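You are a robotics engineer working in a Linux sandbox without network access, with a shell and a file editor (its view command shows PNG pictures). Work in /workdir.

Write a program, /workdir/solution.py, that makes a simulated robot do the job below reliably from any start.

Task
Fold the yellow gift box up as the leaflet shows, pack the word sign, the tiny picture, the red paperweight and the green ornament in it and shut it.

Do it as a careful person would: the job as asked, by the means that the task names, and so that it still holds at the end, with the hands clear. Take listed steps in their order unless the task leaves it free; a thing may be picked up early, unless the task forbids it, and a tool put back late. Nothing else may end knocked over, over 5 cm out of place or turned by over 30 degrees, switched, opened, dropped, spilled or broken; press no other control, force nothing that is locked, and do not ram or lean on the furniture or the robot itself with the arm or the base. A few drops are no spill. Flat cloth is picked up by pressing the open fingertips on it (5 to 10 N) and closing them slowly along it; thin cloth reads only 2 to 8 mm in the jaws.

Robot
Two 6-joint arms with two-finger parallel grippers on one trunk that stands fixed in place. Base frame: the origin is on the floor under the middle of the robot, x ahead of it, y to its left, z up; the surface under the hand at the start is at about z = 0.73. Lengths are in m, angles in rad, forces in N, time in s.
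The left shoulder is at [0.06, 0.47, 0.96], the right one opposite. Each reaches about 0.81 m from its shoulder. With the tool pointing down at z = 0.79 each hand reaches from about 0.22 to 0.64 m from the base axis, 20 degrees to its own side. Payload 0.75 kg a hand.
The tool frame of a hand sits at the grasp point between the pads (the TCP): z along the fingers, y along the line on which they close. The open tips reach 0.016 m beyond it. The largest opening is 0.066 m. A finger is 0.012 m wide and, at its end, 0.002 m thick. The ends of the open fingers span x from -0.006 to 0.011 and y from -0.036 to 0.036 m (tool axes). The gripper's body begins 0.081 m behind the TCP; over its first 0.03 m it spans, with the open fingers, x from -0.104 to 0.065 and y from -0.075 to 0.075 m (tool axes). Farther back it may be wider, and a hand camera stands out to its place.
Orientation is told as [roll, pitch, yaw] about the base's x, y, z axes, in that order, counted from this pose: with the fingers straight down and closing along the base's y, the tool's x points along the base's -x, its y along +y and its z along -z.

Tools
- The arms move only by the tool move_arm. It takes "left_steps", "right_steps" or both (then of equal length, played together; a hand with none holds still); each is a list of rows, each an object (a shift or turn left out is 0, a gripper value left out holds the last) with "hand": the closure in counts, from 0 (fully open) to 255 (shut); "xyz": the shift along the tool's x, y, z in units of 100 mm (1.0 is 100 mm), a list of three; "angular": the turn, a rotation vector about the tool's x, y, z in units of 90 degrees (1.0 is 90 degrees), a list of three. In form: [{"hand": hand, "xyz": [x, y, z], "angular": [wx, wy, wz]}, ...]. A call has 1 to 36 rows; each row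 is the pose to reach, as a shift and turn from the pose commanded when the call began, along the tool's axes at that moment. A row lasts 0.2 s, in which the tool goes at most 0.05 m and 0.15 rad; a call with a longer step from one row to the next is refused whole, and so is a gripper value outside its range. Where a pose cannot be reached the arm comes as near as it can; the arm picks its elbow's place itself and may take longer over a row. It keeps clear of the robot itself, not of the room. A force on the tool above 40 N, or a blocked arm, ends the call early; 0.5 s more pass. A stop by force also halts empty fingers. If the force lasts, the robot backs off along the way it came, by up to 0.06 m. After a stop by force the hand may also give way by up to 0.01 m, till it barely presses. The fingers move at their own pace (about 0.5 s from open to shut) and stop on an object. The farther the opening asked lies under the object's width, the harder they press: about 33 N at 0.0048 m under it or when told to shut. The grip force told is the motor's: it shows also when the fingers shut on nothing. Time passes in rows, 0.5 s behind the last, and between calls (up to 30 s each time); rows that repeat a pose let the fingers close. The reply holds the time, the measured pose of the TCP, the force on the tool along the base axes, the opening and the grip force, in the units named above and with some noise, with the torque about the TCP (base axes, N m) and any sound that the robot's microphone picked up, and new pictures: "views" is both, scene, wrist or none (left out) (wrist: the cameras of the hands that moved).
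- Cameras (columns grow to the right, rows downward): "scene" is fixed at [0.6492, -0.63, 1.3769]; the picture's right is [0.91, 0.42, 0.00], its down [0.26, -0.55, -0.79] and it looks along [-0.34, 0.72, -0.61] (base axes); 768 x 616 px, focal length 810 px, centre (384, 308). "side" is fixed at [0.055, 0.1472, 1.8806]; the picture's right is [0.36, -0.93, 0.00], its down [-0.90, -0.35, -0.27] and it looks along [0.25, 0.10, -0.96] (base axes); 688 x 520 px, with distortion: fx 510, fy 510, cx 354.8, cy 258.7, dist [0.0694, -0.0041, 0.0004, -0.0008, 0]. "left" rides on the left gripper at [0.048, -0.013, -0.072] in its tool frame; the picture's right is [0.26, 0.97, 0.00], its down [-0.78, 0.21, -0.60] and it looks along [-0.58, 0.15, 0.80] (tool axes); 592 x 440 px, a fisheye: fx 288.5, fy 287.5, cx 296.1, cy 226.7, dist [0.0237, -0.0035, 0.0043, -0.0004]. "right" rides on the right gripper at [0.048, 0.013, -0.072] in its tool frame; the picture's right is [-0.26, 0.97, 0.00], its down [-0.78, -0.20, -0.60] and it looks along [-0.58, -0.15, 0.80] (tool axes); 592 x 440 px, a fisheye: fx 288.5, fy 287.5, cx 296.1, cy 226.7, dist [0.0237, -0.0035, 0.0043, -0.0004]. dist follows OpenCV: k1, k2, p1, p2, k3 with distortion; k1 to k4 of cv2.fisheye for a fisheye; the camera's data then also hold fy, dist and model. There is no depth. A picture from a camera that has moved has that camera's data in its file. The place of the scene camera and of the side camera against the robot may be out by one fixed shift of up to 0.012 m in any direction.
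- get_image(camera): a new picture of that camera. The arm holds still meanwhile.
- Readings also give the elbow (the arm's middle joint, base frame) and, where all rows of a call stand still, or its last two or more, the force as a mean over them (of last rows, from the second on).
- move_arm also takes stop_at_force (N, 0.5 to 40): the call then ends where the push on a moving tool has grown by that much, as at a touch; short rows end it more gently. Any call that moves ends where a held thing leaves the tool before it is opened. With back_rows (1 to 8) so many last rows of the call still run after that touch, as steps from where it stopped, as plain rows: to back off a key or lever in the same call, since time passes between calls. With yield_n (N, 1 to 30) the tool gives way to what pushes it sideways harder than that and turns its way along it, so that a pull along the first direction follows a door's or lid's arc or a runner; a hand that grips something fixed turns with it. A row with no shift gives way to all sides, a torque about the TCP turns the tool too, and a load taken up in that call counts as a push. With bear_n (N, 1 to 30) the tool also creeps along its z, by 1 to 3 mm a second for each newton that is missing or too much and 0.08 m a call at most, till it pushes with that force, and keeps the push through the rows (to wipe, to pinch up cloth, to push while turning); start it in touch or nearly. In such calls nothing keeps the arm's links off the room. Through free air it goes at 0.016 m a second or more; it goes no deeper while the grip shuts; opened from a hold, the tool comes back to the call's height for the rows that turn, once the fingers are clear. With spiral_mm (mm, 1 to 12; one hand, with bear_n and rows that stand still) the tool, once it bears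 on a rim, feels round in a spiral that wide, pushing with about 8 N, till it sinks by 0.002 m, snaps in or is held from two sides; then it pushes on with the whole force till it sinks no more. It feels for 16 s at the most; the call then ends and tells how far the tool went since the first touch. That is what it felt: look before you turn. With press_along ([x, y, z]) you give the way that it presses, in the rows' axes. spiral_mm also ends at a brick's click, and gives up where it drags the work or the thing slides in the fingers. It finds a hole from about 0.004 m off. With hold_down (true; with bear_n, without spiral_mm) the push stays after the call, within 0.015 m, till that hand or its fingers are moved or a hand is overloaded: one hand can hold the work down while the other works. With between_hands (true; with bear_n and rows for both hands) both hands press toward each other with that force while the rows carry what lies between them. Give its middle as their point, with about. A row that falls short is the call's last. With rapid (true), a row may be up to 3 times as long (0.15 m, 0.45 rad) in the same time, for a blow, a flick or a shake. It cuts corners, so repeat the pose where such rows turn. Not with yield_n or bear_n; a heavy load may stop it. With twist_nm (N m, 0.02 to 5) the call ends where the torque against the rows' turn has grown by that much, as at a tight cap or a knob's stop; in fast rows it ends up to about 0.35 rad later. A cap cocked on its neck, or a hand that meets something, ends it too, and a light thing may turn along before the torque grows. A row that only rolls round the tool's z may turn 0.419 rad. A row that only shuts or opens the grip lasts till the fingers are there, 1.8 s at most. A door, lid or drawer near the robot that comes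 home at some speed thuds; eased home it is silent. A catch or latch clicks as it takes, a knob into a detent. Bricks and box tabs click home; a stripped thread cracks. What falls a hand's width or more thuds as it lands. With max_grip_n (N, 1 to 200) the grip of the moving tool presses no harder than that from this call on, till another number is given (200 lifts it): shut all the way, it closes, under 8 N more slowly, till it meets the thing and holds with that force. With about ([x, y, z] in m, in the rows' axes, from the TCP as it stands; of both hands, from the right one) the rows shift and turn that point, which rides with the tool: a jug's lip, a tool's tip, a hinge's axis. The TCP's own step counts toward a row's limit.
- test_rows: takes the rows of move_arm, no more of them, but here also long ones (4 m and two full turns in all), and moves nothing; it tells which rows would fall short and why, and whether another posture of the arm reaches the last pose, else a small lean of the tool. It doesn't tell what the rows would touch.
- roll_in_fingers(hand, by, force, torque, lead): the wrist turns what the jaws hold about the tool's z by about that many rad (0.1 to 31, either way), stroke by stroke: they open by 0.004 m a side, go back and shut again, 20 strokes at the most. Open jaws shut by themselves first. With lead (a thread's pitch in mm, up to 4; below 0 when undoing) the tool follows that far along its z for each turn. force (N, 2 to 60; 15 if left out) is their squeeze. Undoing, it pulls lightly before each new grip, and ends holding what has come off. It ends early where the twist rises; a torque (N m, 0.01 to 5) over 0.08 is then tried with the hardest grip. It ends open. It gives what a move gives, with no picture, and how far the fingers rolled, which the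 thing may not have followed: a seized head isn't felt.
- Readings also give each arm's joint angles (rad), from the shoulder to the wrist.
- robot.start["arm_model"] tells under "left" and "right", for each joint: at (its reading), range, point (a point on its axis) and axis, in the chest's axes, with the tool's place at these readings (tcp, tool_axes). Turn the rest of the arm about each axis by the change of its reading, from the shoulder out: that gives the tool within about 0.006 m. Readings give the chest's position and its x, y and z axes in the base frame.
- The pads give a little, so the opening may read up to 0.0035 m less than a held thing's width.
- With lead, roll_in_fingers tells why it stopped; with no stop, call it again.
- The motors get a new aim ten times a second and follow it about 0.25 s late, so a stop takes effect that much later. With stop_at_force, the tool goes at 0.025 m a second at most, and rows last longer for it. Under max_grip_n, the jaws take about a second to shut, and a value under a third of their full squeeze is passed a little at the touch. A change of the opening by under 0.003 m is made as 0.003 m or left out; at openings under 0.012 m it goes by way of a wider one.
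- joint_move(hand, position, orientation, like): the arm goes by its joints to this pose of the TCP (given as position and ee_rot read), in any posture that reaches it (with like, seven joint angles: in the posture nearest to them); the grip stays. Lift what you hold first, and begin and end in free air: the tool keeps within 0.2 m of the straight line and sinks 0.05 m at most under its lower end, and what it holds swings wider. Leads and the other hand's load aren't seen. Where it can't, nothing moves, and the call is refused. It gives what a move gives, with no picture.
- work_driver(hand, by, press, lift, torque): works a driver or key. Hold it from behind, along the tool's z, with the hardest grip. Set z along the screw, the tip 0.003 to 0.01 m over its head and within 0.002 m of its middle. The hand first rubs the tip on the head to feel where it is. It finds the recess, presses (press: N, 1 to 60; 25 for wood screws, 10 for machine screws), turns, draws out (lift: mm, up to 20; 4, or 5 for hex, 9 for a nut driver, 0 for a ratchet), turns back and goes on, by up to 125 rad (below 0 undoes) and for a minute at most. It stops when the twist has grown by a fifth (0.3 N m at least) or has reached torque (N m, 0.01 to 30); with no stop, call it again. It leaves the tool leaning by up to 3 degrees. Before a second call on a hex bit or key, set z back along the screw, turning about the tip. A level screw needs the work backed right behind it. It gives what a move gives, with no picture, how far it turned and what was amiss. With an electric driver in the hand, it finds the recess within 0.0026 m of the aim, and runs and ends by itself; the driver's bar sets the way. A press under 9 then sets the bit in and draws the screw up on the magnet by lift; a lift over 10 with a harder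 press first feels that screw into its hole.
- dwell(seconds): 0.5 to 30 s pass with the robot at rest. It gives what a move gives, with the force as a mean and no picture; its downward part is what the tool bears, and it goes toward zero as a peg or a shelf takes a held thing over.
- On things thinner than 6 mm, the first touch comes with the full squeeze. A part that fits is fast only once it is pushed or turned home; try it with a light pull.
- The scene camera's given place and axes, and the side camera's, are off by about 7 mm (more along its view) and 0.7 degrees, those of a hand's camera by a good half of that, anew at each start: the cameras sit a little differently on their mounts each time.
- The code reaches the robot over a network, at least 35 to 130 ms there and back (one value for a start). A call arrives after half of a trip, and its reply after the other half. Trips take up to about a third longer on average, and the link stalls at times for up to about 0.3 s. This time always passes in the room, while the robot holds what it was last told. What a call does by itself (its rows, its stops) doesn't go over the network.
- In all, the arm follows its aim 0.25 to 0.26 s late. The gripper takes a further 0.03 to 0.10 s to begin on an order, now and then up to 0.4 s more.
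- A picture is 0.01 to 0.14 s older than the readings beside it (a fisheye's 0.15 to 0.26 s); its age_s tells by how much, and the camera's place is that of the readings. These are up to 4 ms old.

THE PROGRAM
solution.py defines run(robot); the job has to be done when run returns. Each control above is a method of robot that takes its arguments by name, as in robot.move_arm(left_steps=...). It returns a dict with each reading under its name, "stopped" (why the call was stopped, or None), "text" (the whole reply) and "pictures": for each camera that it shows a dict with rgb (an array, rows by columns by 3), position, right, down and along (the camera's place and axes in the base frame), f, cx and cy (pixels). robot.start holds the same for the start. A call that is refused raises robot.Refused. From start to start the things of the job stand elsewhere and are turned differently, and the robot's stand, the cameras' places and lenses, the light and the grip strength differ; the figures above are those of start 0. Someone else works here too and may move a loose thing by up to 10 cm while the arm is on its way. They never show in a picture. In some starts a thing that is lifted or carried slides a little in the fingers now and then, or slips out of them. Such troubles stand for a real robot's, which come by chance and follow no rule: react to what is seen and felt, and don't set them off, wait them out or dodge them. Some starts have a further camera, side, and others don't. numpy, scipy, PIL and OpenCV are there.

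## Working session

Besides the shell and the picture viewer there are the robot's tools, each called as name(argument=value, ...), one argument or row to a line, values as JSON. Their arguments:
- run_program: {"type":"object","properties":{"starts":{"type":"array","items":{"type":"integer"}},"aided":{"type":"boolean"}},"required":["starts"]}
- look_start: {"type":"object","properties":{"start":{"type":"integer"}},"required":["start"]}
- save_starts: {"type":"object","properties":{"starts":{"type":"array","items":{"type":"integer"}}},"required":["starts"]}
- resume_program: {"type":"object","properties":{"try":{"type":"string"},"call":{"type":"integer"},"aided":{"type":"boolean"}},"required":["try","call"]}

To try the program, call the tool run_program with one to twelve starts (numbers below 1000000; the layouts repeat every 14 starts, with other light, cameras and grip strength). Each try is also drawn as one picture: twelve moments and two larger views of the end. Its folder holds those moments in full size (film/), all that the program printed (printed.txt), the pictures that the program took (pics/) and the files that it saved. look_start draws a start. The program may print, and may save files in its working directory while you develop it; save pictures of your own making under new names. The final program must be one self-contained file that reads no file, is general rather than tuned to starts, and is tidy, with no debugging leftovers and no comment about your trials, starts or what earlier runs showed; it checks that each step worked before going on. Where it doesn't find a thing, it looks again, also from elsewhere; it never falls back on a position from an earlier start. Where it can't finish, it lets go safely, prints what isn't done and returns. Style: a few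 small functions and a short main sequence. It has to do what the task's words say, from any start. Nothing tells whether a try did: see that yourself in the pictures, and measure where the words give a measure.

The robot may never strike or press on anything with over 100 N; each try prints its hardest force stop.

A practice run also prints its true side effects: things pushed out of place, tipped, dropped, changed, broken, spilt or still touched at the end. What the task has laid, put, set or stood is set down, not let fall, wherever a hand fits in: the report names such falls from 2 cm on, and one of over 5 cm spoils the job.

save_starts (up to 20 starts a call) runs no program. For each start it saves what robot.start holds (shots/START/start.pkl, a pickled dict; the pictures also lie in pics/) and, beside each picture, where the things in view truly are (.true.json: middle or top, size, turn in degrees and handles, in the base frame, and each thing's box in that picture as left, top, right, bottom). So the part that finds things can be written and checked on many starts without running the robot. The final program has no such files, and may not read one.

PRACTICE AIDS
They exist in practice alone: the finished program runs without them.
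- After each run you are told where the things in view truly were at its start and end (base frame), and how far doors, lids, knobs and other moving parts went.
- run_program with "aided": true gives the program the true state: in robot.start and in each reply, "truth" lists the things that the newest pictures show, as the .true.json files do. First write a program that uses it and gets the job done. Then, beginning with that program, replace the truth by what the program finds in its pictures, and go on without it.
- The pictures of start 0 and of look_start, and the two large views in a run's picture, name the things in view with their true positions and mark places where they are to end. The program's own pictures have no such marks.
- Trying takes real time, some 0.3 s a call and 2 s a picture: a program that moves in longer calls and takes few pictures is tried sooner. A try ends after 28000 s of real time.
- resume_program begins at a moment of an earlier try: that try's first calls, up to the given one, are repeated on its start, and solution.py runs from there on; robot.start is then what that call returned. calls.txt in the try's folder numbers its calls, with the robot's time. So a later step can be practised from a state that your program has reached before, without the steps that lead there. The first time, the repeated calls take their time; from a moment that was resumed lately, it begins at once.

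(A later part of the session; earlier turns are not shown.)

```bash
cd /workdir && ls && wc -l *.py
```

```text
__pycache__
agg.py
an1.py
an2.py
an3.py
an4.py
an5.py
an6.py
an7.py
an8.py
an9.py
cal5.pkl
calls.py
core.py
dev.py
dry.py
fit0.py
fit1.py
fit2.py
geo.py
lay.py
lib.py
mont.py
off.py
ops.py
ov.py
pics
plot.py
rig.py
runs
scan.py
see.py
shots
solution.py
start0
t1.py
t2.py
t3.py
track.py
    19 agg.py
    22 an1.py
     7 an2.py
    21 an3.py
    16 an4.py
    11 an5.py
    11 an6.py
    11 an7.py
    27 an8.py
    16 an9.py
     6 calls.py
   140 core.py
    72 dev.py
     3 dry.py
    46 fit0.py
    41 fit1.py
    26 fit2.py
    28 geo.py
    21 lay.py
    75 lib.py
    14 mont.py
    12 off.py
   372 ops.py
    34 ov.py
    13 plot.py
   178 rig.py
    15 scan.py
   137 see.py
     6 solution.py
     6 t1.py
    11 t2.py
    15 t3.py
    68 track.py
  1500 total
```

```bash
cd /workdir && cat rig.py
```

```text
import re, numpy as np, cv2
from scipy.spatial.transform import Rotation
from scipy.optimize import least_squares
from scipy.ndimage import map_coordinates, gaussian_filter
from numpy.linalg import inv, norm
np.set_printoptions(precision=3,suppress=True,linewidth=200)
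TABLE = 0.73
DOWN = np.diag([-1.0, 1, -1])
SIDE = {'left': -1, 'right': 1}
TIP = np.array([0, 0, 16.0])
STIFFNESS = np.array([70, 280, 330, 32, 130, 30.0])
SAG = np.array([[0, 22, -13, 0, 8, 0], [0, -60, 35, 0, -20, 0]]) / 1000
DEADBAND = np.array([[1.4, 3.5, 7.5, 3.7, 3.2, 1.5], [0, 23, 0, 0, 0, 0]]) / 1000
LIMIT = np.array([[-3.1, 3.1], [-1.8, 1.25], [-0.15, 3.1], [-3.1, 3.1], [-1.85, 2.2], [-3.1, 3.1]])
class Trouble(Exception):
    pass
def sin(a): return np.sin(np.radians(a))
def cos(a): return np.cos(np.radians(a))
def turn(axis, angle): return Rotation.from_rotvec(np.asarray(axis, float) * angle).as_matrix()
def rx(a): c,s=np.cos(a),np.sin(a); return np.array([[1,0,0],[0,c,-s],[0,s,c]])
def ry(a): c,s=np.cos(a),np.sin(a); return np.array([[c,0,s],[0,1,0],[-s,0,c]])
def rz(a): c,s=np.cos(a),np.sin(a); return np.array([[c,-s,0],[s,c,0],[0,0,1]])
def pose(p, R=np.eye(3)):
    T = np.eye(4); T[:3, :3] = R; T[:3, 3] = p; return T
def twist(x): return pose(x[:3], turn(x[3:], 1))
def unit(v): return np.asarray(v, float) / norm(v)
def wrap(a): return (a + np.pi) % (2 * np.pi) - np.pi
def rotvec(R): return Rotation.from_matrix(R).as_rotvec()
def apply(T, P): return np.asarray(P) @ T[:3, :3].T + T[:3, 3]
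def aim(z, back):
    """Tool axes with the fingers along z and the big camera block towards back."""
    z = unit(z); x = -unit(np.asarray(back) - np.dot(back, z) * z)
    return np.array([x, np.cross(z, x), z]).T
def blend(A, B, t):
    return pose(A[:3, 3] * (1 - t) + B[:3, 3] * t, A[:3, :3] @ turn(rotvec(A[:3, :3].T @ B[:3, :3]), t))
def gap(A, B): return norm(A[:3, 3] - B[:3, 3]), norm(rotvec(A[:3, :3].T @ B[:3, :3]))
def shoulder(name): return np.array([0.06, -0.47 * SIDE[name], 0.96])
def chain(name, q):
    s=SIDE[name]; p=shoulder(name); R=rz(s*q[0]); P=[p,p]; A=[s*R[:,2],R[:,1]]
    R=R@ry(q[1]); p=p+R@[0.06,0,0.3]; P.append(p); A.append(R[:,1])
    R=R@ry(q[2]); p=p+R@[0,0,0.3]; P.append(p); A.append(s*R[:,2])
    R=R@rz(s*q[3]); P.append(p); A.append(R[:,1])
    R=R@ry(q[4]); P.append(p); A.append(s*R[:,2])
    return pose(p+R@[0,0,0.2],R@rz(s*q[5])),np.array(P),np.array(A)
def fk(name, q): return chain(name, q)[0]
def ik(name, T, near=None):
    s=SIDE[name]; w=T[:3,3]-0.2*T[:3,2]-shoulder(name); a=np.arctan2(w[1],w[0]); r=np.hypot(*w[:2]); d=norm(w)
    L=np.hypot(.06,.3); o=np.arctan2(.06,.3)
    if d>L+.299: raise Trouble('out of reach of the %s arm: %s'%(name,T[:3,3]))
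    q2=np.arctan2(r,w[2])-np.arccos((L*L+d*d-.09)/(2*L*d))-o
    q4=np.pi-np.arccos((L*L+.09-d*d)/(2*L*.3))+o
    M=(rz(a)@ry(q2+q4)).T@T[:3,:3]
    b=np.arccos(np.clip(M[2,2],-1,1)); u=np.arctan2(M[1,2],M[0,2]); v=np.arctan2(M[2,1],-M[2,0])
    c=[np.array([s*a,q2,q4,s*u,b,s*v]),np.array([s*a,q2,q4,s*wrap(u+np.pi),-b,s*wrap(v+np.pi)])]
    return c[0] if near is None else min(c,key=lambda q:np.abs(wrap(q-near)).sum())
def read_pose(reply, name):
    return pose(reply[name+'_position'],Rotation.from_euler('xyz',reply[name+'_ee_rot']).as_matrix()@DOWN)
def counts(opening): return int(round(255 * (1 - opening / 66)))
class Arm:
    def __init__(self, name, reply):
        self.name = name
        self.offset = np.zeros(6); self.mount = np.zeros(6)
        self.command = read_pose(reply, name)
        self.bias = np.zeros(6); self.way = np.zeros(6); self.load = np.zeros(6); self.grip = 0; self.unsure = False
        self.read(reply); self.goal = self.q; self.sag = np.zeros(6)
    def read(self, reply):
        rough = np.array(reply[self.name + '_joint angles'])[[0, 1, 3, 4, 5, 6]]
        try: self.q = ik(self.name, read_pose(reply, self.name), rough)
        except Trouble: self.q = rough
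        if np.abs(self.q - rough).max() > 0.01: self.q = rough
        self.force = np.array(reply[self.name + '_wrist_force']); self.opening = reply[self.name + '_opening'] * 1000
    @property
    def pose(self): return fk(self.name, self.q + self.offset)
    def orders(self, poses, forces=None, point=TIP):
        """Joint orders that bring the true tool through the poses while it exerts the forces."""
        q = self.q if forces is None else self.goal; start = self.load; out = []
        for i, T in enumerate(poses):
            before = q
            q = ik(self.name, T, q + self.offset) - self.offset
            _, P, A = chain(self.name, q)
            if forces is None: self.load = start * max(0, 1 - (i + 1) / min(3, len(poses)))
            else: self.load = np.cross(A, apply(T, np.asarray(point) / 1000) - P) @ forces[i] / STIFFNESS
            self.way = np.clip(self.way + (q - before) / 0.0012, -1, 1)
            reach = np.array([1, np.hypot(*(P[4] - P[0])[:2])]); self.sag = reach @ SAG + self.bias
            out.append(q + self.load + self.sag + self.way * (reach @ DEADBAND))
        self.goal = q
        return out
def between(A, poses, step):
    """The poses with points added, at most step (mm) apart."""
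    out = []
    for B in poses:
        d, a = gap(A, B); n = max(1, int(np.ceil(max(d * 1000 / step, a / min(0.1, step * 0.008)) - 1e-6)))
        out += [blend(A, B, (i + 1) / n) for i in range(n)]; A = B
    return out
class Rig:
    def __init__(self, robot):
        self.robot = robot; self.reply = robot.start
        self.left, self.right = self.arms = [Arm(name, robot.start) for name in SIDE]
    def take(self, reply):
        self.reply = reply
        for arm in self.arms:
            arm.read(reply)
            if reply['stopped'] and 'measured one' in reply['stopped']:
                arm.command = read_pose(reply, arm.name); arm.load = np.zeros(6)
        return reply
    def play(self, orders, grips=None, **options):
        """Sends joint orders, {arm: [q, ...]}, as rows. False if the move was stopped."""
        last = {arm: arm.command for arm in orders}; rows = []; hands = []
        for i in range(max(map(len, orders.values()))):
            new = {arm: fk(arm.name, Q[min(i, len(Q) - 1)]) for arm, Q in orders.items()}
            n = int(max(max(np.divide(gap(last[arm], new[arm]), (0.048, 0.145))) for arm in orders)) + 1
            rows += [{arm: blend(last[arm], new[arm], (k + 1) / n) for arm in orders} for k in range(n)]; last = new
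            hands += [grips and grips[min(i, len(grips) - 1)]] * n
        while rows:
            steps = {}; done = min(36, len(rows))
            for arm in orders:
                shifts = [inv(arm.command) @ row[arm] for row in rows[:done]]
                steps[arm.name + '_steps'] = [dict(hand=arm.grip if hand is None or arm is not next(iter(orders)) else hand, xyz=(S[:3, 3] * 10).tolist(), angular=(rotvec(S[:3, :3]) / (np.pi / 2)).tolist()) for S, hand in zip(shifts, hands)]
            reply = self.robot.move_arm(**steps, **options)
            for arm in orders: arm.command = rows[done - 1][arm]
            if self.take(reply)['stopped']:
                if 'left the tool' not in reply['stopped']: raise Trouble('the arm was stopped by force')
                done = int(re.search(r'row (\d+)', reply['stopped']).group(1)) - 1; self.lost = True
                rows[done:done] = [{arm: blend(arm.command, rows[done][arm], t) for arm in orders} for t in (0.33, 0.67)]; hands[done:done] = hands[done:done + 1] * 2
            if 'out of reach' in reply['text']:
                for arm in orders: arm.command = fk(arm.name, arm.q + arm.sag); arm.load = np.zeros(6); arm.unsure = True
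                raise Trouble('the arm fell short')
            rows, hands = rows[done:], hands[done:]
    def go(self, arm, *poses, step=15, grip=None, rest=1, free=True, **options):
        path = between(arm.pose, poses, step)
        if step > 6:
            A, B = ([arm.pose] + path)[-2:]; path[-1:] = [blend(A, B, t) for t in (0.6, 0.9, 1)]
        if grip is not None: arm.grip = grip
        start = arm.q; Q = arm.orders(path)
        self.play({arm: Q + Q[-1:] * rest}, **options)
        miss = arm.goal - arm.q
        if free and rest and np.abs(miss).max() < 0.03: arm.bias = arm.bias + miss * np.where(np.abs(arm.q - start) > 0.004, 0.45, 0.15)
    def fly(self, arm, T, **options):
        if arm.unsure:
            C = arm.command; arm.unsure = False
            self.take(self.robot.joint_move(hand=arm.name, position=C[:3, 3].tolist(), orientation=Rotation.from_matrix(C[:3, :3] @ DOWN).as_euler('xyz').tolist(), like=np.insert(arm.q, 2, 0).tolist()))
        a, b = arm.q + arm.offset, ik(arm.name, T)
        n = int(max(np.abs(b - a).max() / 0.09, gap(arm.pose, T)[0] / 0.035)) + 1
        return self.go(arm, *[fk(arm.name, a + (b - a) * (i + 1) / n) for i in range(n)], step=45, **options)
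    def push(self, arm, force, point=TIP):
        """Builds up a force where the tool stands."""
        Q = arm.orders([arm.pose] * 3, [np.asarray(force) * t for t in (0.34, 0.67, 1)], point)
        return self.play({arm: Q + Q[-1:]})
    def wait(self, seconds): self.take(self.robot.dwell(seconds=seconds))
    def picture(self, camera): return self.robot.get_image(camera=camera)['pictures'][camera]
class Frame:
    """A frame on the table; points in it are in mm."""
    def __init__(self, x, y, yaw): self.x, self.y, self.yaw = x, y, yaw; self.T = pose([x, y, TABLE], rz(yaw))
    def point(self, p): return apply(self.T, np.asarray(p) / 1000)
    def way(self, v): return self.T[:3, :3] @ v
    def tool(self, p, R, point=TIP): return self.T @ pose((np.asarray(p) - R @ point) / 1000, R)
    def place(self, arm, point=TIP): return apply(inv(self.T) @ arm.pose, np.asarray(point) / 1000) * 1000
def block(x, y, z, step=12):
    axes = [np.linspace(a, b, int((b - a) / step) + 2) for a, b in (x, y, z)]
    P = np.stack(np.meshgrid(*axes), -1).reshape(-1, 3)
    return P[((P == P.min(0)) | (P == P.max(0))).any(1)]
PALM = np.vstack([block((-22, 18), (-77, 77), (-100, -75)), block((-40, 22), (-32, 32), (-230, -100), 16),
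                  block((-120, -40), (-23, 23), (-140, -96), 16), block((18, 65), (-22, 22), (-95, -70), 16)])
FINGER = np.array([(x * (6 + 21 * t), y, 16 - 64 * u) for u in np.arange(0, 1.45, 0.12) for t in [min(u, 1)] for x in (-1, 0, 1) for y in (4 * t, 2 + 26 * t)])
RING = np.array([(cos(a), sin(a)) for a in range(0, 360, 45)]) * 0.03
def hull(arm, q, opening=0):
    """Points on the hand and forearm at the true joint angles q."""
    T, P, A = chain(arm.name, q); finger = FINGER + (0, opening / 2, 0)
    forearm = np.linspace(P[2], P[3], 14)[:, None] + RING @ [A[2], np.cross(A[2], A[3])]
    return np.vstack([apply(T, np.vstack([finger, finger * (1, -1, 1), PALM]) / 1000), forearm.reshape(-1, 3)])
def sweep(arm, poses, opening=0):
    """The points that the arm covers at the poses, and the room (mm) left to its limits, the table and the robot's shelf."""
    try: Q = np.array([ik(arm.name, T) for T in poses])
    except Trouble: return None, -np.inf
    points = np.array([hull(arm, q, opening) for q in Q]); body = points[:, 2 * len(FINGER):].reshape(-1, 3)
    joints = min((Q - LIMIT[:, 0]).min(), (LIMIT[:, 1] - Q).min(), Q[:, 4].min() - 0.03, Q[:, 2].min() - 0.45, 1.5 - np.abs(np.diff(Q, axis=0)).max(initial=0))
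    points = points.reshape(-1, 3); shelf = np.maximum(points[:, 0] - 0.175, points[:, 2] - 0.85).min()
    return points, min(joints * 150, shelf * 1000, (body[:, 2].min() - TABLE) * 1000)
```

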